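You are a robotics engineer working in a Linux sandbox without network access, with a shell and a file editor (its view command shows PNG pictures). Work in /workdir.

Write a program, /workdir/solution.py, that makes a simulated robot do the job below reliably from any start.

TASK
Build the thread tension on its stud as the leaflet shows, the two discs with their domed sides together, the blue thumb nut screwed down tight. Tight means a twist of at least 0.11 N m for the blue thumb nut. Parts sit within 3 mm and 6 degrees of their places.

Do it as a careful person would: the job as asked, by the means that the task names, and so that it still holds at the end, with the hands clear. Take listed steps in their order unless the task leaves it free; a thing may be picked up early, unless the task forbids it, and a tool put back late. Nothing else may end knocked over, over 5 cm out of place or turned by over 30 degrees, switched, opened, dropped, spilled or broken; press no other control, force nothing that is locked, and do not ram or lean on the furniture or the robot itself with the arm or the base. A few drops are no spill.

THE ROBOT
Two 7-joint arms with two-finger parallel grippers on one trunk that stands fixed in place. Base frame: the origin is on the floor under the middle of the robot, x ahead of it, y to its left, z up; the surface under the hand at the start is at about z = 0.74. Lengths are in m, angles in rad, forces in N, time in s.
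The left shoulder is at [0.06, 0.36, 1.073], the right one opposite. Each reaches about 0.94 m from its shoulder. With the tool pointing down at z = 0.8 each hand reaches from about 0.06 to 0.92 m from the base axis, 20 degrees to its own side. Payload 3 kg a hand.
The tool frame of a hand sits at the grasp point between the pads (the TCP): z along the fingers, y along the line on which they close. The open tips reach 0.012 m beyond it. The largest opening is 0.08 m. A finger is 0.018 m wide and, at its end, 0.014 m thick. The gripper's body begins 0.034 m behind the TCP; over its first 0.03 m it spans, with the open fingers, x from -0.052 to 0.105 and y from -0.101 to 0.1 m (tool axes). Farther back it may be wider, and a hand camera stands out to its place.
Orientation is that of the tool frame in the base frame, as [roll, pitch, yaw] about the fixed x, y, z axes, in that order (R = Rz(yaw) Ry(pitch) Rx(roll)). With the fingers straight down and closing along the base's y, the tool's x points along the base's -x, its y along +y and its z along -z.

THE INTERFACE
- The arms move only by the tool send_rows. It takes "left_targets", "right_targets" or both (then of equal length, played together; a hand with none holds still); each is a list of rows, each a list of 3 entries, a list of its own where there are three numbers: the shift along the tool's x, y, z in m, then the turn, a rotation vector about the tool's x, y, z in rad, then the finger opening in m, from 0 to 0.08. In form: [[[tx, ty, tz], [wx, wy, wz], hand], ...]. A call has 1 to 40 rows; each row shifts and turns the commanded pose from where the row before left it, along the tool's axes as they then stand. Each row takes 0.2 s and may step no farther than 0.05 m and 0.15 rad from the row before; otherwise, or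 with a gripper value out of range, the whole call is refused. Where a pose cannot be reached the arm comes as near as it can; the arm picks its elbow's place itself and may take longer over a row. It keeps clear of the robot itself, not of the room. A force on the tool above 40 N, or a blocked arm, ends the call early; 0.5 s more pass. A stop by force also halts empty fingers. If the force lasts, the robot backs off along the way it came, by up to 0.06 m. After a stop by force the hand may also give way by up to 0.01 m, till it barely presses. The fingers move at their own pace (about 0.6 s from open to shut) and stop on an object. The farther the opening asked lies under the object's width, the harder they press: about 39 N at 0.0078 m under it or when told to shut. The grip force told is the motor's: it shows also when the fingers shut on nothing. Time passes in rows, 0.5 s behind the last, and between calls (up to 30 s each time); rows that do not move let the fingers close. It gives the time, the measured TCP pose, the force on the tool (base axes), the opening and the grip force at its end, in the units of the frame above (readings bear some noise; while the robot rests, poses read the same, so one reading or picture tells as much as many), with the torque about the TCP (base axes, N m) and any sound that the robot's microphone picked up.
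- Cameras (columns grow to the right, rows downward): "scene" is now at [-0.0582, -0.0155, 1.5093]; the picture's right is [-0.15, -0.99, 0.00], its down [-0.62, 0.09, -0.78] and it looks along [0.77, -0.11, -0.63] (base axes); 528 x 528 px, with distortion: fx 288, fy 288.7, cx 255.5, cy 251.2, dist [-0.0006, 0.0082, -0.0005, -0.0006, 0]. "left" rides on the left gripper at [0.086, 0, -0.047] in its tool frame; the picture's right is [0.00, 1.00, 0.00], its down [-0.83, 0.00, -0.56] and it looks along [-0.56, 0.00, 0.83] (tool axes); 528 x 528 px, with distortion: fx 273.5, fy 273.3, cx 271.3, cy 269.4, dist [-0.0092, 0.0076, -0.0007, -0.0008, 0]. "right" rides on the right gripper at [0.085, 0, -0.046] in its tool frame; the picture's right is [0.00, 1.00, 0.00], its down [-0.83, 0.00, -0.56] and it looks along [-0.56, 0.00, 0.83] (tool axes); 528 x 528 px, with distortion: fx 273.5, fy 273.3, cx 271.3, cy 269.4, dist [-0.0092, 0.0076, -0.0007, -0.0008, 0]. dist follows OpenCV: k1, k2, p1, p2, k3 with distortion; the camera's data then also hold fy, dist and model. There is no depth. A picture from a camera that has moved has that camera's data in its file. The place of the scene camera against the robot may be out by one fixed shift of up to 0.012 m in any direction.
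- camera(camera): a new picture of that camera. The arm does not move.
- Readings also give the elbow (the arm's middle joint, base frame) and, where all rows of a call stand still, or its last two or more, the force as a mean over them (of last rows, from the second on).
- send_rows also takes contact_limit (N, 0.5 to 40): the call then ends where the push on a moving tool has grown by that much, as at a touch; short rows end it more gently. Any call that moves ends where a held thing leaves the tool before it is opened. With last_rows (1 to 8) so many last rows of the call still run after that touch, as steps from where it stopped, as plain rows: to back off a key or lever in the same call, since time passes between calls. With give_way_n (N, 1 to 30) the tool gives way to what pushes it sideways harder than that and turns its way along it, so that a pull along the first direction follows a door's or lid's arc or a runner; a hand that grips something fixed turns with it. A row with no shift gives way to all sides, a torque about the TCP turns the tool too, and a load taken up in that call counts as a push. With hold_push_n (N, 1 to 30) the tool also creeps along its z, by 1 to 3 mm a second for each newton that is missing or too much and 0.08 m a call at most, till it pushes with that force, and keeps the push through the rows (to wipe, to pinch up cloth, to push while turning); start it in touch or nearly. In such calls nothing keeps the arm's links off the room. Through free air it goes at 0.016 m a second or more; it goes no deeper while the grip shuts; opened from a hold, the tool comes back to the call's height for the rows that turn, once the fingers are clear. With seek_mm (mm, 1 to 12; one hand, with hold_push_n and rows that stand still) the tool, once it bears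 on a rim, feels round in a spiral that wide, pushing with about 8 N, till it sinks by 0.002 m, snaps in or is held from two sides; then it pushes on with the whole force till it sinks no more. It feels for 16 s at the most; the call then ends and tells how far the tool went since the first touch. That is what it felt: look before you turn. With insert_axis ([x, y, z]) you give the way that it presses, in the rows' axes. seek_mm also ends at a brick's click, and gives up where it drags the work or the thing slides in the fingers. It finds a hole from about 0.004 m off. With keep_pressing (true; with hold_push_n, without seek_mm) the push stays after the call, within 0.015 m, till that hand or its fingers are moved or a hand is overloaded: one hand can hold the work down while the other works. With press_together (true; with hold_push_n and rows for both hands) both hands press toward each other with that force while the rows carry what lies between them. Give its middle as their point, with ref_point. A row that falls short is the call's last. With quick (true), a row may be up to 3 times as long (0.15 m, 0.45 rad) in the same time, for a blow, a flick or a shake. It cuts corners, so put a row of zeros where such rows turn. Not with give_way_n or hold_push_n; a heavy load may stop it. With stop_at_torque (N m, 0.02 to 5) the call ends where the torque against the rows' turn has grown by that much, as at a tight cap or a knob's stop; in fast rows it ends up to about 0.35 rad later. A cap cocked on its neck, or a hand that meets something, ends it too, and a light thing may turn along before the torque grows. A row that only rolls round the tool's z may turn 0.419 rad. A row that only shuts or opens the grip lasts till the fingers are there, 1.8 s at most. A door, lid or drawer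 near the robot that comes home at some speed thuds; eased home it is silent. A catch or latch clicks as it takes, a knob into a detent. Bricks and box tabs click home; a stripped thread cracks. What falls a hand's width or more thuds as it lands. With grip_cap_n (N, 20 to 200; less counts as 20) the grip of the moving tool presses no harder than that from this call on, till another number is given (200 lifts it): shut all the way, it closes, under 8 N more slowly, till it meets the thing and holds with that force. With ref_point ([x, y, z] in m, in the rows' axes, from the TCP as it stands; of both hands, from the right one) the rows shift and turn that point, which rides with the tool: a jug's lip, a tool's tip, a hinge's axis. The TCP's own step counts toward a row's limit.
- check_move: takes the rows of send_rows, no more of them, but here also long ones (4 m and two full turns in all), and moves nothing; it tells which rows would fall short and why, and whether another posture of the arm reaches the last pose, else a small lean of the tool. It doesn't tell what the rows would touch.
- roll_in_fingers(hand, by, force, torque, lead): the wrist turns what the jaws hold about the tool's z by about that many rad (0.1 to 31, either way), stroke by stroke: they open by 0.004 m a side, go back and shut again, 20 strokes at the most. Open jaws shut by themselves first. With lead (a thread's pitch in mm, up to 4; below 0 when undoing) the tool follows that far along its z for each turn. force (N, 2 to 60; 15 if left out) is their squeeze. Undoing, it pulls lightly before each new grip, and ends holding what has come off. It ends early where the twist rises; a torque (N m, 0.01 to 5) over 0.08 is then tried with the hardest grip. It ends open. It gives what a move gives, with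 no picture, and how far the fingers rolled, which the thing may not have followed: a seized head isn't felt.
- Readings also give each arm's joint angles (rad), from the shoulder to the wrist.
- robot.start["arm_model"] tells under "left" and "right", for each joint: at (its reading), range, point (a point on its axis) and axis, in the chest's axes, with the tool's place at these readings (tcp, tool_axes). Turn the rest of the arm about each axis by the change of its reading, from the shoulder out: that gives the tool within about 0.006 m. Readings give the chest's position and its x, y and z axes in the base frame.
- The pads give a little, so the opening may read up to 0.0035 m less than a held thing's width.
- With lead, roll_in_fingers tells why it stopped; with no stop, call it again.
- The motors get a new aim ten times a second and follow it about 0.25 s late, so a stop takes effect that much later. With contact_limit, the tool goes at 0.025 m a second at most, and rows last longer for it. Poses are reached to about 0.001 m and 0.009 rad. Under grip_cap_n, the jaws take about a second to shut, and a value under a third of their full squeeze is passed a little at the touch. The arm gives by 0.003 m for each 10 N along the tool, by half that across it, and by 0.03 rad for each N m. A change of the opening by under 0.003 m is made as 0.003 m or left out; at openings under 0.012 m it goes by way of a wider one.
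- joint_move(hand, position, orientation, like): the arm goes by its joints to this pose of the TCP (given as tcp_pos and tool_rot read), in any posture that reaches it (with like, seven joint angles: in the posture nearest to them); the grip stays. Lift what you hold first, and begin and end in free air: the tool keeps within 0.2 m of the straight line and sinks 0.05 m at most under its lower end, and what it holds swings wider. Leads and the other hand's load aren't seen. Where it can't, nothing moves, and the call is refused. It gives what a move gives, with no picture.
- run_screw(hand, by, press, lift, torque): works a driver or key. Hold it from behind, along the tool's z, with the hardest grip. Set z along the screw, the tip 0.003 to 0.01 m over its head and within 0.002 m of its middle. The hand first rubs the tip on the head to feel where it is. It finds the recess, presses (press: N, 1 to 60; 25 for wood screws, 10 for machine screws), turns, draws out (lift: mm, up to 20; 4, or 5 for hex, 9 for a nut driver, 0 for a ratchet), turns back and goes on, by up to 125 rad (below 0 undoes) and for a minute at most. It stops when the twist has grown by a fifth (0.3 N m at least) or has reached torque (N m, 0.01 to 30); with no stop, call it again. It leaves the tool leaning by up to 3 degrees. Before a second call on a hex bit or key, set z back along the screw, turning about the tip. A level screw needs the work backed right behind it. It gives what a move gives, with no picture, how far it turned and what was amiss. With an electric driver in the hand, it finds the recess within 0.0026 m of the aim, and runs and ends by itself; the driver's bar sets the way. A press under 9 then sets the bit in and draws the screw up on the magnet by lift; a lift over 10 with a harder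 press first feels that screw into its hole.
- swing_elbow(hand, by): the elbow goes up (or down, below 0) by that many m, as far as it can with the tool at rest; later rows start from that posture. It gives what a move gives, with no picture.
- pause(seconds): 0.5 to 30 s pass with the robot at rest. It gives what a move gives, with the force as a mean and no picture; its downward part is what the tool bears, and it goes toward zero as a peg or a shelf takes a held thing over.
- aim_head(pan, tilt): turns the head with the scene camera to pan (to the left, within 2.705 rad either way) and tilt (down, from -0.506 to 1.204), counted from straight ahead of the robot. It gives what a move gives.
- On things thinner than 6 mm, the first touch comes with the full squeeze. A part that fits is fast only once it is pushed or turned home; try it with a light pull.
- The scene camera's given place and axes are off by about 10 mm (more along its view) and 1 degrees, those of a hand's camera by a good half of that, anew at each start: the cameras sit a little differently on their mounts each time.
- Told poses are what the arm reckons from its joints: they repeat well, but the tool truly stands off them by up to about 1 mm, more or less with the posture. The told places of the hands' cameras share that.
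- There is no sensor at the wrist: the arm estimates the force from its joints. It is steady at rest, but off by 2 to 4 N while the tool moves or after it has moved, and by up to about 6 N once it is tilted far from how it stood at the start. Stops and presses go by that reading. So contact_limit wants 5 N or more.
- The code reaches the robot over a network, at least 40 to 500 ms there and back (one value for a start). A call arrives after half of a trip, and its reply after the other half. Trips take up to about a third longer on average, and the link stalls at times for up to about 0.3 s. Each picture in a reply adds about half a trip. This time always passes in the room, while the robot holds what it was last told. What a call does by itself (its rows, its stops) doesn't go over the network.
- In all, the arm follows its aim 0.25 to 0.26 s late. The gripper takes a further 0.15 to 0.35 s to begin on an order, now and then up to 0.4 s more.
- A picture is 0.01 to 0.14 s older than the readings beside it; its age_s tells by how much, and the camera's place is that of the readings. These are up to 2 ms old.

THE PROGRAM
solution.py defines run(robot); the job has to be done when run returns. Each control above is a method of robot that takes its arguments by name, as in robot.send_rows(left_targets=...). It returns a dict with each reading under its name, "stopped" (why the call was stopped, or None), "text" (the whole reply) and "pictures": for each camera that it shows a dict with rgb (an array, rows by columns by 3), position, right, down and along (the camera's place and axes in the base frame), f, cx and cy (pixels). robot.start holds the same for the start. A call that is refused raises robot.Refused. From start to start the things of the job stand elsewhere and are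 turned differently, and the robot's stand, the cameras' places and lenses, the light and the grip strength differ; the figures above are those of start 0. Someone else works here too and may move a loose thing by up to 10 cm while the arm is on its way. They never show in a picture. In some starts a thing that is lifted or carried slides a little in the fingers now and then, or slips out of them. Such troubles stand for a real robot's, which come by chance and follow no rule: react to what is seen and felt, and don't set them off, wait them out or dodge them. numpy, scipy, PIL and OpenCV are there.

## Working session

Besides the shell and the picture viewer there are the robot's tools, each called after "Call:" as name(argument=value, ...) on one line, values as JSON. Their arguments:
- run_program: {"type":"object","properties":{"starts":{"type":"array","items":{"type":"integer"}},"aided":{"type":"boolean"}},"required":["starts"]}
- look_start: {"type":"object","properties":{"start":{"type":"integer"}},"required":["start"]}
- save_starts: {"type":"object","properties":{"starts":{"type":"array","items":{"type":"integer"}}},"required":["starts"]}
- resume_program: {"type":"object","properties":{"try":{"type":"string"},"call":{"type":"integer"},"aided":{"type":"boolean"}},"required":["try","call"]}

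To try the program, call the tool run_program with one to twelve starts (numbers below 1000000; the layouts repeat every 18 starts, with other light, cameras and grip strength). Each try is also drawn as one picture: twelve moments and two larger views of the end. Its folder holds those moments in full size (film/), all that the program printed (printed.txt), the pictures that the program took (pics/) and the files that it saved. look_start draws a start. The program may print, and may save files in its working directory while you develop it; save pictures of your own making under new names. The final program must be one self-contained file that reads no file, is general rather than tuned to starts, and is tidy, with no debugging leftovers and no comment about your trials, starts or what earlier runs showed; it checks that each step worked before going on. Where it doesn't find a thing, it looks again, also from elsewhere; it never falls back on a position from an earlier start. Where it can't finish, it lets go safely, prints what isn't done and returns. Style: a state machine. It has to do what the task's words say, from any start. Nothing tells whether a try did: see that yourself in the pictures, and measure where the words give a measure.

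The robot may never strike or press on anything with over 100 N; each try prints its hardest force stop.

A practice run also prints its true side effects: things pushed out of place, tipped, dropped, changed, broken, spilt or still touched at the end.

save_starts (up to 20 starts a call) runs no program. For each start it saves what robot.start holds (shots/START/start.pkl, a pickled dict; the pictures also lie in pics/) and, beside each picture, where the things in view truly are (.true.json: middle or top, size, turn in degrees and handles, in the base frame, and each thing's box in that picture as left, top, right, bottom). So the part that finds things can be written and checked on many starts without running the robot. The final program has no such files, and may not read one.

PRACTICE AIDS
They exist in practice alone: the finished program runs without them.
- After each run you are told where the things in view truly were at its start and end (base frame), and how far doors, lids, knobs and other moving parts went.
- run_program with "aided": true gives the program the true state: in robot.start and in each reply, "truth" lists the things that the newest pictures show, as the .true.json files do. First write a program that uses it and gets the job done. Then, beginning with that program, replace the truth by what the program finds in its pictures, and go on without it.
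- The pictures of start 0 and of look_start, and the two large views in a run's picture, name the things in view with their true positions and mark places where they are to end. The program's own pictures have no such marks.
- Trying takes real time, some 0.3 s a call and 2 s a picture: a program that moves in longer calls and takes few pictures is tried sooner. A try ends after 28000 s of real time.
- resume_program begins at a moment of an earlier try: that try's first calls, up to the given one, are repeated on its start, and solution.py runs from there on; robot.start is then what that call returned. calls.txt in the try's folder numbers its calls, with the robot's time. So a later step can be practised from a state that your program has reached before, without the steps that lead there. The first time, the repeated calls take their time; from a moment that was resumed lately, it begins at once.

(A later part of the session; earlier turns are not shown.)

```bash
cd /workdir; ls; ls dev runs | head -100; wc -l dev/p*.py dev/tail_dev.py; cat dev/mk.sh
```

```text
dev
pics
runs
shots
solution.py
start0
dev:
cal0.py
cal1.py
cal2.py
cam.py
data.py
e1.py
e2.py
e3.py
e4.py
e5.py
e6.py
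e7.py
e8.py
e9.py
fit.py
fix0.npy
lib.py
mk.sh
mont.py
p1_geometry.py
p2_finding.py
p3_arm.py
p4_room.py
p5_job.py
prog.py
st.py
t_base.py
t_cal.py
t_clear.py
t_loc.py
t_sight.py
tail_dev.py
try_ortho.py
x0.npy

runs:
002_start0
003_start0
004_start0
005_start1
005_start10
005_start12
005_start17
005_start5
005_start8
006_start0
007_start0
008_start0
009_start0
010_start20
010_start21
010_start22
010_start24
010_start25
010_start27
010_start28
010_start29
010_start30
010_start31
010_start33
010_start35
011_start0
012_start0
013_start0
013_start17
014_start1
014_start10
014_start11
014_start12
014_start2
014_start3
014_start4
014_start5
014_start6
014_start7
014_start8
014_start9
  334 dev/p1_geometry.py
  185 dev/p2_finding.py
   78 dev/p3_arm.py
   85 dev/p4_room.py
  292 dev/p5_job.py
  974 dev/prog.py
   67 dev/tail_dev.py
 2015 total
#!/bin/bash
# concatenates the parts
cd /workdir/dev; cat p[0-9]_*.py > prog.py
```

```bash
cd /workdir/dev; cat p1_geometry.py p2_finding.py
```

```text
"""Builds the thread tension on its stud: felt, two discs dome to dome, brass washer, spring, stop washer, nut."""
from dataclasses import dataclass
from enum import Enum, auto
from functools import cached_property

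import cv2
import numpy as np
from scipy import ndimage
from scipy.spatial.transform import Rotation

UP = np.array([0.0, 0.0, 1.0])
DOWN_TOOL = np.diag([-1.0, 1.0, -1.0])


def turn(axis, angle):
    return Rotation.from_euler(axis, angle).as_matrix()


def rotvec(vector):
    return Rotation.from_rotvec(vector).as_matrix()


def upright(yaw=0.0):
    """Tool axes with the fingers straight down and the camera looking toward yaw."""
    return turn("z", yaw) @ DOWN_TOOL


def rings(profile, count=40):
    """Points of a body of revolution given as (radius, height) pairs."""
    angle = np.linspace(0, 2 * np.pi, count, endpoint=False)
    return np.vstack([np.c_[r * np.cos(angle), r * np.sin(angle), np.full(count, z)] for r, z in profile])


def rounded_rectangle(half_x, half_y, radius, z):
    arc = np.linspace(0, np.pi / 2, 7)
    return np.vstack([np.c_[sx * (half_x - radius) + radius * np.cos(arc + k * np.pi / 2),
                            sy * (half_y - radius) + radius * np.sin(arc + k * np.pi / 2), np.full(7, z)]
                      for k, (sx, sy) in enumerate([(1, 1), (-1, 1), (-1, -1), (1, -1)])])


def bevelled(radius, low, high, bevel):
    return ((radius - bevel, low), (radius, low + bevel), (radius, high - bevel), (radius - bevel, high))


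# ---------------------------------------------------------------- the things of the job

@dataclass(frozen=True)
class Part:
    name: str
    colour: str
    profile: tuple      # (radius, height) of its outline, from the underside up
    creases: tuple      # rings that show on its upper side
    grip_height: float  # where the TCP goes, above the underside

    @property
    def radius(self):
        return max(r for r, _ in self.profile)

    @property
    def height(self):
        return max(z for _, z in self.profile)


FELT = Part("red felt washer", "red", bevelled(0.0149, 0, 0.0042, 0.0006), ((0.0036, 0.0041),), 0.009)
DOME_UP = Part("tension disc, dome up", "steel", ((0.017, 0), (0.017, 0.0022), (0.005, 0.0044)),
               ((0.017, 0.0022), (0.0038, 0.0043)), 0.009)
DOME_DOWN = Part("tension disc, dome down", "steel", ((0.005, 0), (0.017, 0.0022), (0.017, 0.0044)),
                 ((0.017, 0.0044), (0.0038, 0.0043)), 0.009)
BRASS = Part("brass release washer", "brass", bevelled(0.0135, 0, 0.004, 0.0005), ((0.0038, 0.004),), 0.009)
SPRING = Part("cone spring", "wire", ((0.0106, 0), (0.0113, 0.0008), (0.0076, 0.0167), (0.0069, 0.0175)), (), 0.009)
STOP = Part("black stop washer", "black", bevelled(0.010, 0, 0.004, 0.0006), (), 0.009)
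NUT = Part("blue thumb nut", "blue", ((0.007, 0),) + bevelled(0.0119, 0.003, 0.012, 0.0006), ((0.0032, 0.0116),), 0.013)
LEAFLET_ORDER = (FELT, DOME_UP, DOME_DOWN, BRASS, SPRING, STOP, NUT)

TABLE_Z = 0.74
BOARD_Z, PEG_Z, PLATE_Z = TABLE_Z + 0.010, TABLE_Z + 0.022, TABLE_Z + 0.038
STUD_LENGTH, PITCH = 0.048, 0.001
TIP_Z = PLATE_Z + STUD_LENGTH
PLATE = np.vstack([rounded_rectangle(0.0298, 0.0477, 0.012, z) for z in (0, -0.0074)])
BASE = np.vstack([PLATE, rounded_rectangle(0.026, 0.064, 0.004, TABLE_Z - PLATE_Z)])
STUD = ((0.003, 0), (0.003, STUD_LENGTH - 0.0011), (0.0019, STUD_LENGTH))

# The black pad of one finger in tool axes, y counted from half the opening, and its four sharp edges.
PAD = np.array([[-0.0077, 0.0025, -0.0063], [-0.0077, 0.0079, -0.0063], [0.0088, 0.0081, -0.006],
                [0.0088, 0.0094, -0.006], [0.0088, 0.0094, 0.0095], [0.0088, 0.002, 0.0095]])
PAD_EDGES = np.array([[0, 1], [1, 2], [3, 4], [4, 5], [6, 7], [7, 8], [9, 10], [10, 11]])
FINGER = np.array([[x, y, z] for x in (-0.01, 0.01)
                   for y, z in ((-0.001, 0.012), (0.015, 0.012), (-0.001, -0.007), (0.012, -0.036), (0.036, -0.036))])
MOUNT_SPREAD = np.array([0.008, 0.008, 0.015, 0.01, 0.01, 0.01])    # how far a hand camera may sit off its told place


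def both_fingers(points, opening):
    one = points + [0, opening / 2, 0]
    return np.vstack([one, one * [1, -1, 1]])


# ---------------------------------------------------------------- pictures

MAP_CORNER, MAP_CELL, MAP_SHAPE = np.array([1.05, 0.7]), 0.0015, (500, 870)     # the table, seen from above


def map_place(cell):
    return MAP_CORNER - MAP_CELL * np.asarray(cell)


def map_cell(place):
    cell = np.round((MAP_CORNER - np.asarray(place)[..., :2]) / MAP_CELL).astype(int)
    return tuple(np.moveaxis(cell.clip(0, np.subtract(MAP_SHAPE, 1)), -1, 0))


def map_points(z):
    return np.dstack([map_place(np.moveaxis(np.indices(MAP_SHAPE), 0, -1)), np.full(MAP_SHAPE, z)])


def ramp(value, zero_at, one_at):
    return np.clip((value - zero_at) / (one_at - zero_at), 0, 1)


class View:
    """A picture with its camera. fix = the camera's shift and turn from its told place, in its own axes."""

    def __init__(self, picture, fix=np.zeros(6), mount=None, opening=0.08):
        self.rgb = np.ascontiguousarray(picture["rgb"])
        self.size = self.rgb.shape[0]
        u, _, vt = np.linalg.svd(np.array([picture["right"], picture["down"], picture["along"]], float).T)
        self.told_axes, self.told_place = u @ vt, np.array(picture["position"], float)
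        self.focal = np.array([picture["f"], picture.get("fy", picture["f"])])
        self.centre = np.array([picture["cx"], picture["cy"]])
        self.dist = np.array(picture.get("dist", np.zeros(5)), float)
        self.fix, self.opening, self.map_pixels = fix, opening, {}
        if mount is not None:
            self.tool_axes = self.told_axes @ mount[0].T
            self.tcp = self.told_place - self.tool_axes @ mount[1]

    def camera(self, fix=None):
        fix = self.fix if fix is None else fix
        return self.told_axes @ rotvec(fix[3:]), self.told_place + self.told_axes @ fix[:3]

    def pixels(self, points, fix=None):
        axes, place = self.camera(fix)
        seen = (points - place) @ axes
        depth = np.maximum(seen[..., 2], 0.01)
        x, y = np.clip(seen[..., 0] / depth, -2, 2), np.clip(seen[..., 1] / depth, -2, 2)
        k1, k2, p1, p2, k3 = self.dist
        r2 = x * x + y * y
        gain = 1 + r2 * (k1 + r2 * (k2 + r2 * k3))
        return np.stack([x * gain + 2 * p1 * x * y + p2 * (r2 + 2 * x * x),
                         y * gain + 2 * p2 * x * y + p1 * (r2 + 2 * y * y)], -1) * self.focal + self.centre

    def from_tool(self, points):
        return points @ self.tool_axes.T + self.tcp

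    def along_sight(self, point, z):
        """The point at height z that hides, or is hidden by, the given one."""
        place = self.camera()[1]
        return place + (point - place) * (z - place[2]) / (point[2] - place[2])

    def covered_by(self, bodies, margin=2):
        mask = np.zeros((self.size, self.size), np.uint8)
        for points in bodies:
            cv2.fillConvexPoly(mask, cv2.convexHull(self.pixels(points).round().astype(np.int32)), 1)
        return cv2.dilate(mask, np.ones((2 * margin + 1,) * 2, np.uint8)) > 0

    @cached_property
    def hand_mask(self):
        mask = self.covered_by(np.split(self.from_tool(both_fingers(FINGER, self.opening)), 2))
        mask[int(self.pixels(self.from_tool(np.array([0.012, 0, -0.024])))[1]):] = True
        return mask

    @cached_property
    def soft(self):
        return cv2.GaussianBlur(self.rgb.astype(np.float32), (0, 0), 0.6)

    @cached_property
    def shades(self):
        """Log brightness, redness and yellowness of each pixel, counted from those of the table."""
        red, green, blue = np.log(self.soft + 6).transpose(2, 0, 1)
        shades = np.dstack([green, red - green, green - blue])
        u, v = self.pixels(map_points(TABLE_Z)[130:-30:4, 100:-70:4]).reshape(-1, 2).T.round().astype(int)
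        inside = (u >= 0) & (u < self.size) & (v >= 0) & (v < self.size)
        u, v = u[inside], v[inside]
        return shades - np.median(shades[v, u][~self.hand_mask[v, u]], axis=0)

    @cached_property
    def colours(self):
        """How much each pixel looks like each material, from 0 to 1."""
        light, redness, yellowness = self.shades.transpose(2, 0, 1)
        warmth = redness + yellowness
        grey = ramp(yellowness, -0.35, -0.2) * ramp(redness, -0.2, -0.12)
        colours = {
            "red": ramp(redness - yellowness, 0.2, 0.45) * ramp(redness, 0.25, 0.45),
            "blue": ramp(yellowness, -0.3, -0.55),
            "brass": ramp(yellowness - redness, 0.2, 0.4) * ramp(yellowness, 0.35, 0.5),
            "black": ramp(light, -0.6, -0.9) * ramp(warmth, 0.4, 0.2) * grey,
            "steel": ramp(warmth, -0.04, -0.1) * ramp(light, -0.65, -0.45) * grey,
            "wire": ramp(warmth, 0.35, 0.15) * ramp(light, -0.15, -0.35) * ramp(light, -1.2, -0.9) * grey,
            "table": ramp(warmth, -0.055, -0.03) * ramp(warmth, 0.15, 0.08) * ramp(light, -0.6, -0.4),
            "wood": ramp(warmth, 0.15, 0.3) * ramp(np.abs(yellowness - redness), 0.3, 0.15),
            "seen": np.ones_like(light)}
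        return {name: (share * ~self.hand_mask).astype(np.float32) for name, share in colours.items()}

    def from_above(self, colour, z):
        """A material's share, laid out on the map of the table as if everything lay at height z."""
        if z not in self.map_pixels:
            self.map_pixels[z] = self.pixels(map_points(z)).astype(np.float32)
        return cv2.remap(self.colours[colour], self.map_pixels[z], None, cv2.INTER_LINEAR)

    @cached_property
    def edge_maps(self):
        """How clearly an edge runs through each pixel, for eight directions of its normal."""
        blurred = cv2.GaussianBlur(self.soft, (0, 0), 1.0)
        gx, gy = (cv2.Sobel(blurred, cv2.CV_32F, *order) / 8 for order in ((1, 0), (0, 1)))
        xx, xy, yy = (gx * gx).sum(2), (gx * gy).sum(2), (gy * gy).sum(2)
        slope = [np.sqrt(np.abs(c * c * xx + 2 * c * s * xy + s * s * yy))
                 for c, s in ((float(np.cos(a)), float(np.sin(a))) for a in np.arange(8) * np.pi / 8)]
        return np.stack([np.tanh(np.maximum(slope[k] - slope[k - 4], 0) / 6) for k in range(8)])


# ---------------------------------------------------------------- fitting outlines to edges

def silhouette(pixels):
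    corners = cv2.convexHull(pixels.astype(np.float32), returnPoints=False).ravel()
    return np.c_[corners, np.roll(corners, -1)]


def closed_line(pixels):
    return np.c_[np.arange(len(pixels)), np.roll(np.arange(len(pixels)), -1)]


@dataclass
class Outline:
    """Lines of a model in one picture: corners(parameters) gives pixels, lines(pixels) the pairs that are joined."""
    view: View
    corners: object
    lines: object = silhouette
    hidden: np.ndarray = None

    def trace(self, parameters, gap=1.5):
        """Points along the lines in view: their pixels, their normals, and how they are mixed from the corners."""
        pixels = self.corners(parameters)
        pairs = self.lines(pixels)
        length = np.linalg.norm(pixels[pairs[:, 1]] - pixels[pairs[:, 0]], axis=1) + 1e-9
        ends = np.cumsum(length)
        way = np.arange(gap / 2, ends[-1], gap)
        k = np.searchsorted(ends, way)
        share = 1 - (ends[k] - way) / length[k]
        mix = np.zeros((len(k), len(pixels)))
        mix[np.arange(len(k)), pairs[k, 0]], mix[np.arange(len(k)), pairs[k, 1]] = 1 - share, share
        at = mix @ pixels
        normal = (pixels[pairs[k, 1]] - pixels[pairs[k, 0]])[:, ::-1] * [1, -1] / length[k, None]
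        shown = ((at > 4) & (at < self.view.size - 5)).all(1)
        if self.hidden is not None:
            shown[shown] = ~self.hidden[at[shown, 1].round().astype(int), at[shown, 0].round().astype(int)]
        return at[shown], normal[shown], mix[shown]


def nearest_edges(image, at, normal, reach):
    """Offset along each normal to the likeliest edge, and that edge's contrast."""
    steps = np.arange(-reach - 1, reach + 1.01, 0.5)
    profile = 0
    for side in (-1, 0, 1):
        where = (at + side * normal[:, ::-1] * [1, -1])[:, None] + steps[:, None] * normal[:, None]
        profile = profile + cv2.remap(image, where.astype(np.float32), None, cv2.INTER_CUBIC,
                                      borderMode=cv2.BORDER_REPLICATE) / 3
    slope, steps = np.linalg.norm(profile[:, 2:] - profile[:, :-2], axis=2), steps[1:-1]
    peaks = (slope[:, 1:-1] >= slope[:, :-2]) & (slope[:, 1:-1] > slope[:, 2:])
    merit = peaks * np.sqrt(slope[:, 1:-1]) * np.exp(-0.5 * (steps[1:-1] / reach) ** 2)
    k, row = merit.argmax(1) + 1, np.arange(len(at))
    before, top, after = slope[row, k - 1], slope[row, k], slope[row, k + 1]
    fraction = np.clip((before - after) / np.minimum(before - 2 * top + after, -1e-6), -1, 1)
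    return steps[k] + 0.25 * fraction, top * peaks.any(1)


def fit(outlines, expected, spread, start=None, reaches=(4, 3, 2, 1.5, 1.5)):
    """Parameters that lay the outlines on edges, and for each outline the share of it that lies on one."""
    expected, firmness = np.array(expected, float), np.array(spread, float) ** -2
    x = expected.copy() if start is None else np.array(start, float)
    for reach in reaches:
        rows, offsets, contrasts = [], [], []
        for outline in outlines:
            at, normal, mix = outline.trace(x)
            offset, contrast = nearest_edges(outline.view.soft, at, normal, reach) if len(at) else (np.zeros(0),) * 2
            moved = [mix @ outline.corners(x + step) - at for step in np.eye(len(x)) * 1e-6]
            rows.append(np.stack([(m * normal).sum(1) / 1e-6 for m in moved], 1))
            offsets.append(offset)
            contrasts.append(contrast)
        jacobian, offset = np.vstack(rows), np.concatenate(offsets)
        trust, step = np.clip((np.concatenate(contrasts) - 2) / 8, 0, 1), np.zeros(len(x))
        for power in (1, 1, 1, 2, 2, 2):
            weight = 2 * trust / (1 + ((offset - jacobian @ step) / (reach / 4)) ** 2) ** power
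            step = np.linalg.solve(jacobian.T @ (jacobian * weight[:, None]) + np.diag(firmness),
                                   jacobian.T @ (weight * offset) + firmness * (expected - x))
        x = x + step
    support = [np.mean((np.abs(o - r @ step) < 0.8) & (c > 3.5)) if len(o) else 0.0
               for r, o, c in zip(rows, offsets, contrasts)]
    return x, np.array(support)


def slide(outlines, x, directions, span):
    """Coarse search within span pixels: the parameters, changed along two directions, and how well they suit."""
    total, count = np.zeros((2 * span + 1,) * 2, np.float32), 0
    maps = outlines[0].view.edge_maps
    size = maps.shape[1]
    for outline in outlines:
        at, normal, _ = outline.trace(x, gap=2.5)
        bins = np.round(np.arctan2(normal[:, 1], normal[:, 0]) / (np.pi / 8)).astype(int) % 8
        for (u, v), k in zip(at.round().astype(int), bins):
            top, left = max(v - span, 0), max(u - span, 0)
            patch = maps[k, top:min(v + span + 1, size), left:min(u + span + 1, size)]
            total[top - v + span:, left - u + span:][:patch.shape[0], :patch.shape[1]] += patch
        count += len(at)
    v, u = np.unravel_index(total.argmax(), total.shape)
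    middle = lambda values: outlines[0].corners(values).mean(0)
    target = middle(x) + [u - span, v - span]
    for _ in range(2):
        response = np.stack([middle(x + 1e-4 * d) - middle(x) for d in directions], 1) / 1e-4
        x = x + np.linalg.lstsq(response, target - middle(x), rcond=None)[0] @ directions
    return x, total.max() / max(count, 1)


def pad_outline(view):
    """The finger pads, as a function of the camera's fix (the first six parameters)."""
    points = view.from_tool(both_fingers(PAD, view.opening))
    return Outline(view, lambda x: view.pixels(points, x[:6]), lambda pixels: PAD_EDGES)


def calibrate_on_pads(view):
    """The camera's fix from where the finger pads show, and how well they were seen."""
    outlines = [pad_outline(view)]
    guesses = [slide(outlines, np.array([0, 0, depth, 0, 0, 0]), np.eye(6)[:2], 60)
               for depth in np.arange(-0.036, 0.03, 0.002)]
    start = max(guesses, key=lambda guess: guess[1])[0]
    fix, support = fit(outlines, np.zeros(6), MOUNT_SPREAD * [2, 2, 2, 0.2, 0.2, 1], start)
    return fix, support[0]


# ---------------------------------------------------------------- finding things

def annulus(inner, outer):
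    reach = int(outer / MAP_CELL) + 1
    radius = MAP_CELL * np.hypot(*np.mgrid[-reach:reach + 1, -reach:reach + 1])
    return ((radius >= inner) & (radius <= outer)).astype(np.float32)


def mean_over(image, kernel):
    return cv2.filter2D(image, -1, kernel / kernel.sum(), borderType=cv2.BORDER_CONSTANT)


def widened(mask, distance):
    return cv2.distanceTransform((~mask).astype(np.uint8), cv2.DIST_L2, 5) * MAP_CELL <= distance


def narrowed(mask, distance):
    return ~widened(~mask, distance)


def peaks(score, least, most=4):
    """The cells of the best separate peaks of a map."""
    cells = np.argwhere((score >= least) & (score == ndimage.maximum_filter(score, 21)))
    return sorted(map(tuple, cells), key=lambda cell: -score[cell])[:most]


def posed(points, pose):
    """Points of the base, counted from the foot of its stud, at pose = (place, yaw)."""
    return points @ turn("z", pose[3]).T + pose[:3]


def find_base(view):
    """Pose of the base in one picture and how sure that is."""
    steel, seen = view.from_above("steel", PLATE_Z), view.from_above("seen", PLATE_Z)
    along, across = MAP_CELL * np.mgrid[-48:49, -48:49]
    yaws, scores = np.arange(-np.pi / 2, np.pi / 2, np.pi / 12), []
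    for yaw in yaws:
        beyond = np.maximum(np.abs(along * np.cos(yaw) + across * np.sin(yaw)) - 0.03,
                            np.abs(across * np.cos(yaw) - along * np.sin(yaw)) - 0.048)
        inside, around = (beyond < -0.002).astype(np.float32), (np.abs(beyond - 0.01) < 0.004).astype(np.float32)
        scores.append(mean_over(steel, inside) - mean_over(steel + 1 - seen, around))
    best, found = np.max(scores, 0), [(None, 0.0)]
    for cell in peaks(best, 0.3):
        guess = np.r_[map_place(cell), PLATE_Z, yaws[np.argmax([score[cell] for score in scores])]]
        plate = Outline(view, lambda x: view.pixels(posed(PLATE, x)), hidden=view.hand_mask)
        pose, support = fit([plate], guess, [0.01, 0.01, 1e-4, 0.3])
        found.append((pose, support[0] * best[cell]))
    return max(found, key=lambda entry: entry[1])


def hull_of(cells):
    mask = np.zeros(MAP_SHAPE, np.uint8)
    if len(cells[0]):
        cv2.fillConvexPoly(mask, cv2.convexHull(np.stack(cells[::-1], 1).astype(np.int32)), 1)
    return mask > 0


def find_stud(view, base, bare_from, hidden):
    """The stud's tip as this close picture shows it, and how sure that is. The stud is bare above bare_from."""
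    def outline(points):
        return Outline(view, lambda x: view.pixels(posed(points @ rotvec([x[4], x[5], 0]).T, x)), hidden=hidden)
    outlines = [outline(PLATE), outline(rings(((STUD[0][0], bare_from - PLATE_Z),) + STUD[1:], 20))]
    start, _ = slide(outlines, np.r_[base, 0, 0], np.eye(6)[:2], 25)
    x, support = fit(outlines, np.r_[base, 0, 0], [0.01, 0.01, 0.002, 0.1, 0.008, 0.008], start)
    return posed(rotvec([x[4], x[5], 0]) @ UP * STUD_LENGTH, x), support[0]


def base_on_map(view, base, z):
    """The cells at height z that the base fills or hides."""
    return hull_of(map_cell([view.along_sight(point, z) for point in posed(np.vstack([BASE, rings(STUD, 8)]), base)]))


def table_top(view, z):
    """The cells at height z that lie over the table, as far as the picture shows it."""
    return widened(hull_of(np.nonzero(narrowed(view.from_above("table", z) > 0.5, 0.012))), 0.002)


def large_things(view, base, z):
    """Cells taken by something large that is neither table, board nor base: the leaflet above all."""
    other = view.from_above("seen", z) - view.from_above("table", z) - view.from_above("wood", z)
    other = (mean_over(other, annulus(0, 0.004)) > 0.5) & ~widened(base_on_map(view, base, z), 0.004)
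    other = narrowed(widened(ndimage.binary_fill_holes(other), 0.006), 0.006)
    return widened(narrowed(other, 0.03), 0.03)


def sightings(view, part, base):
    """Places (of its underside, if it is on a peg) where something of the part's colour and size lies, best first."""
    z = PEG_Z + 0.005
    colour, taken = view.from_above(part.colour, z), base_on_map(view, base, z)
    ground = np.minimum(view.from_above("table", z) + view.from_above("wood", z), 1 - colour)
    ground = np.where(taken | (view.from_above("seen", z) < 1), np.float32(0.5), ground)
    clear = part.radius + part.height / 2 + 0.002
    ring = annulus(clear, clear + 0.006)
    bearing = np.arctan2(*(np.indices(ring.shape) - len(ring) // 2)) // (np.pi / 4) % 8
    around = np.sort([mean_over(ground, ring * (bearing == k)) for k in range(8)], axis=0)
    score = mean_over(colour, annulus(0.25 * part.radius, 0.8 * part.radius)) * around[:4].mean(0)
    score -= 0.2 * (1 - mean_over(colour, annulus(0, part.radius)))
    if part is SPRING:      # grey wire has no colour of its own: the rims of other parts look like it
        for other in (FELT, DOME_UP, BRASS, STOP, NUT):
            score[widened(mean_over(view.from_above(other.colour, z), annulus(0, 0.75 * other.radius)) > 0.7, 0.02)] = 0
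    score[taken | large_things(view, base, z) | ~table_top(view, z)] = 0
    drop = [0, 0, part.height / 2]
    return [(view.along_sight(np.r_[map_place(cell), z], PEG_Z + drop[2]) - drop, score[cell])
            for cell in peaks(score, 0.2)]


def part_points(part, points, pose):
    """Points of a part at pose = (place of its underside, lean about x and y)."""
    middle = UP * part.height / 2
    return (points - middle) @ rotvec([pose[3], pose[4], 0]).T + middle + pose[:3]


def part_outlines(view, part, frame=lambda points: points):
    def outline(profile, lines):
        points = rings(profile)
        return Outline(view, lambda x: view.pixels(frame(part_points(part, points, x))), lines, view.hand_mask)
    return [outline(part.profile, silhouette)] + [outline([crease], closed_line) for crease in part.creases]


def sample(view, image, points):
    """The values of an image at those of the points that are in view."""
    u, v = view.pixels(points).round().astype(int).T
    inside = (u >= 0) & (u < view.size) & (v >= 0) & (v < view.size)
    u, v = u[inside], v[inside]
    return image[v, u][~view.hand_mask[v, u]]


def face_points(part, pose):
    """Points of a part that a camera above it sees, clear of its hole and its rim."""
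    height = 0.6 * part.height if part is SPRING else part.height
    return part_points(part, rings([(share * part.radius, height) for share in (0.45, 0.55, 0.65, 0.75)]), pose)


def colour_match(view, part, pose, frame=lambda points: points):
    shares = sample(view, view.colours[part.colour], frame(face_points(part, pose)))
    return shares.mean() if len(shares) > 20 else 0.0


def locate(view, part, guess, heights, span=0.012):
    """Pose of a part that lies flat near the guess, at one of the heights, and how sure that is."""
    middle, outlines, found = UP * part.height / 2, part_outlines(view, part), []
    for z in heights:
        pose = np.r_[view.along_sight(guess[:3] + middle, z + middle[2]) - middle, 0, 0]
        reach = span * view.focal[0] / np.linalg.norm(pose[:3] - view.camera()[1])
        pose, _ = slide(outlines, pose, np.eye(5)[:2], int(reach) + 1)
        pose, support = fit(outlines, pose, [0.01, 0.01, 0.0005, 1e-4, 1e-4], reaches=(3, 2, 1.5, 1.5))
        found.append((pose, support[0] * min(1, 1.5 * colour_match(view, part, pose))))
    return found


def unevenness(view, part, pose, frame=lambda points: points):
    """How much the brightness varies over a part's face: little on a flat one, much on a dome or on coils."""
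    light = sample(view, view.shades[..., 0], frame(face_points(part, pose)))
    return light.std() if len(light) else 0.0


def in_hand(view):
    """The frame of a held part: from the TCP, and with the base's axes when the tool is upright at yaw 0."""
    return lambda points: view.from_tool(points @ DOWN_TOOL)


def find_in_hand(view, part, before):
    """Pose of the held part in the hand's frame, and how sure that is. It may have slid since it stood at before."""
    outlines, found = part_outlines(view, part, in_hand(view)), []
    for slid in (0, -0.002, 0.002, -0.004, 0.004, -0.006, 0.006, -0.008, -0.01):
        guess = before + [0, 0, slid, 0, 0]
        spread = [0.002, 0.0003, 0.002, 0.01, 0.15] if slid else [0.0004, 0.0003, 0.0004, 0.005, 0.02]
        pose, support = fit(outlines, guess, spread, reaches=(3, 2, 1.5, 1.5))
        found.append((pose, support[0] * min(1, 1.5 * colour_match(view, part, pose, in_hand(view)))))
        if found[0][1] > 0.8:
            break
    return max(found, key=lambda entry: entry[1] + 0.1 * (entry is found[0]))


def disc_side(view, part, pose):
    """Which way up a tension disc lies: its flat side is evenly lit, its dome is not."""
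    return DOME_UP if unevenness(view, part, pose) > 0.045 else DOME_DOWN


def is_part(view, part, pose):
    if part is SPRING:
        return unevenness(view, part, pose) > 0.1
    return part.colour != "steel" or disc_side(view, part, pose) is part
```

```bash
cd /workdir/dev; cat p3_arm.py p4_room.py
```

```text
# ---------------------------------------------------------------- the arms

class Arm:
    """One arm with its hand camera. place and axes follow the commanded pose of the tool."""

    def __init__(self, robot, side):
        self.robot, self.side, self.reply = robot, side, robot.start
        self.outward = 1 if side == "left" else -1
        self.shoulder = np.array([0.06, 0.36 * self.outward])
        self.place, self.axes = self.told_pose()
        self.opening = 0.08
        picture = robot.start["pictures"][side]
        told = View(picture)
        self.mount = self.axes.T @ told.told_axes, self.axes.T @ (told.told_place - self.place)
        self.fix, self.fix_support = calibrate_on_pads(View(picture, mount=self.mount, opening=self.width))

    def read(self, name):
        return np.array(self.reply[f"{self.side}_{name}"], float)

    def told_pose(self):
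        return self.read("tcp_pos"), turn("xyz", self.read("tool_rot"))

    @property
    def width(self):
        return float(self.read("width"))

    def distance(self, place):
        return np.linalg.norm(place[:2] - self.shoulder)

    def look(self):
        """A new picture. Its camera data give the tool's pose more steadily than the readings do."""
        view = View(self.robot.camera(camera=self.side)["pictures"][self.side], self.fix, self.mount, self.width)
        self.place, self.axes = view.tcp, view.tool_axes
        return view

    def send(self, rows, **limits):
        """Plays the rows; true if they ran to their end and the tool is where it was sent."""
        for first in range(0, len(rows), 40):
            self.reply = self.robot.send_rows(**{f"{self.side}_targets": rows[first:first + 40]}, **limits)
            if self.reply["stopped"]:
                break
        if self.reply["stopped"] or np.linalg.norm(self.read("tcp_pos") - self.place) > 0.005:
            self.place, self.axes = self.told_pose()
            return False
        return True

    def rows_to(self, place, axes=None, stride=0.035, swing=0.13):
        """Rows along a straight line to a pose; place and axes then stand at its end."""
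        twist = np.zeros(3) if axes is None else Rotation.from_matrix(self.axes.T @ axes).as_rotvec()
        count = int(max(np.linalg.norm(place - self.place) / stride, np.linalg.norm(twist) / swing)) + 1
        start, rows = self.place, []
        for k in range(1, count + 1):
            shift = np.round(self.axes.T @ (start + (place - start) * k / count - self.place), 4)
            rows.append([shift.tolist(), (twist / count).tolist(), self.opening])
            self.place, self.axes = self.place + self.axes @ shift, self.axes @ rotvec(twist / count)
        return rows

    def still_rows(self, count=1, opening=None):
        self.opening = self.opening if opening is None else float(opening)
        return [[[0, 0, 0], [0, 0, 0], self.opening]] * count

    def move(self, place, axes=None, stride=0.035, swing=0.13, **limits):
        return self.send(self.rows_to(place, axes, stride, swing), **limits)

    def lower(self, z, touch=8):
        """Goes straight down to z; false if the hand touches something on the way."""
        return self.move(np.r_[self.place[:2], z], stride=0.004, contact_limit=touch)

    def grip(self, opening, **limits):
        return self.send(self.still_rows(1, opening), **limits)

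    def roll(self, by, torque):
        """Screws what is between the fingers down by one stroke; true if the twist rose to the torque."""
        self.reply = self.robot.roll_in_fingers(hand=self.side, by=by, force=15, torque=torque, lead=1000 * PITCH)
        self.place, self.axes = self.told_pose()
        return "torque asked for" in (self.reply["stopped"] or "")


# ---------------------------------------------------------------- room for the hands

TRAVEL_Z = TIP_Z + 0.032        # a held part clears the stud at this height of the TCP
REACH = 0.79                    # from the shoulder, with the tool upright
YAWS = np.radians(np.arange(-75, 76, 5))
BODY_RISE = 0.034               # the gripper's body begins this far above the TCP
BODY = np.stack(np.meshgrid(np.linspace(-0.105, 0.052, 27), np.linspace(-0.101, 0.101, 35)), -1).reshape(-1, 2)


def signed_distance(mask):
    if not mask.any():
        return np.ones(MAP_SHAPE)
    return MAP_CELL * (ndimage.distance_transform_edt(~mask) - ndimage.distance_transform_edt(mask))


class Room:
    """What stands on the table: the base, tall things (the leaflet), and where the top is bare."""

    def __init__(self, base):
        self.base = base
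        self.to_base = signed_distance(hull_of(map_cell(posed(BASE, base))))
        self.tall, self.bare = np.zeros(MAP_SHAPE, bool), np.zeros(MAP_SHAPE, bool)
        self.to_tall = self.to_clutter = None

    def learn(self, views):
        """Replaces what these pictures show."""
        seen, bare, tall = (np.zeros(MAP_SHAPE, bool) for _ in range(3))
        for view in views:
            seen |= view.from_above("seen", TABLE_Z) == 1
            bare |= mean_over(view.from_above("table", TABLE_Z), annulus(0, 0.003)) > 0.5
            patches, count = ndimage.label(large_things(view, self.base, TABLE_Z))
            for cells in (np.nonzero(patches == k + 1) for k in range(count)):
                if len(cells[0]) * MAP_CELL ** 2 > 0.01:
                    tall |= hull_of(cells)
        self.bare, self.tall = bare | self.bare & ~seen, tall | self.tall & ~bare
        self.to_tall, self.to_clutter = signed_distance(self.tall), signed_distance(~self.bare)

    def clearance(self, place, yaw, opening=0.0):
        """The least gap between an upright hand at this pose and what stands around it."""
        def spread(points):
            return points @ turn("z", yaw)[:2, :2].T + place[:2]
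        body = spread(BODY)
        gaps = [self.to_tall[map_cell(body)].min()]
        if place[2] + BODY_RISE < TIP_Z + 0.01:
            gaps.append(np.linalg.norm(body - self.base[:2], axis=1).min() - 0.005)
        tips = spread(np.array([[x, side * (opening / 2 + y)] for x in (-0.009, 0.009) for y in (0, 0.014)
                                for side in (-1, 1)]))
        if place[2] < PLATE_Z:
            gaps.append(self.to_base[map_cell(tips)].min())
        if place[2] < BOARD_Z + 0.008:
            gaps.append(self.to_clutter[map_cell(tips)].min() + 0.01)
        return min(gaps)

    def best_yaw(self, place, opening=0.0, shunned=()):
        def merit(yaw):
            near_shunned = any(abs(yaw - other) < 0.4 for other in shunned)
            return min(self.clearance(place, yaw, opening), 0.02) - 0.002 * abs(yaw) - 0.05 * near_shunned
        return max(YAWS, key=merit)

    def stroke(self, place):
        """The yaws between which a hand can turn to and fro at this place."""
        first = last = best = self.best_yaw(place)
        least = min(self.clearance(place, best) - 0.012, 0.005)
        while first < best + 1 and self.clearance(place, first + 0.05) > least:
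            first += 0.05
        while last > best - 1 and self.clearance(place, last - 0.05) > least:
            last -= 0.05
        return max(first, best + 0.25), min(last, best - 0.25)

    def way_is_clear(self, start, start_yaw, end, end_yaw):
        gaps = [self.clearance(start + (end - start) * share, start_yaw + (end_yaw - start_yaw) * share)
                for share in np.linspace(0, 1, 21)]
        return min(gaps) >= min(gaps[0], gaps[-1], 0.015) - 0.002

    def free_spot(self, arms):
        """A bare place on the table that these arms reach, near the base."""
        places = map_points(TABLE_Z)[::5, ::5].reshape(-1, 3)
        from_base = np.linalg.norm(places[:, :2] - self.base[:2], axis=1)
        merit = np.minimum(self.to_clutter[map_cell(places)], 0.07) - 0.02 * from_base
        merit += np.minimum(self.to_tall[map_cell(places)] - 0.14, 0) + np.minimum(from_base - 0.14, 0)
        for arm in arms:
            merit += 2 * np.minimum(REACH - 0.04 - np.linalg.norm(places[:, :2] - arm.shoulder, axis=1), 0)
        return places[merit.argmax()]
```

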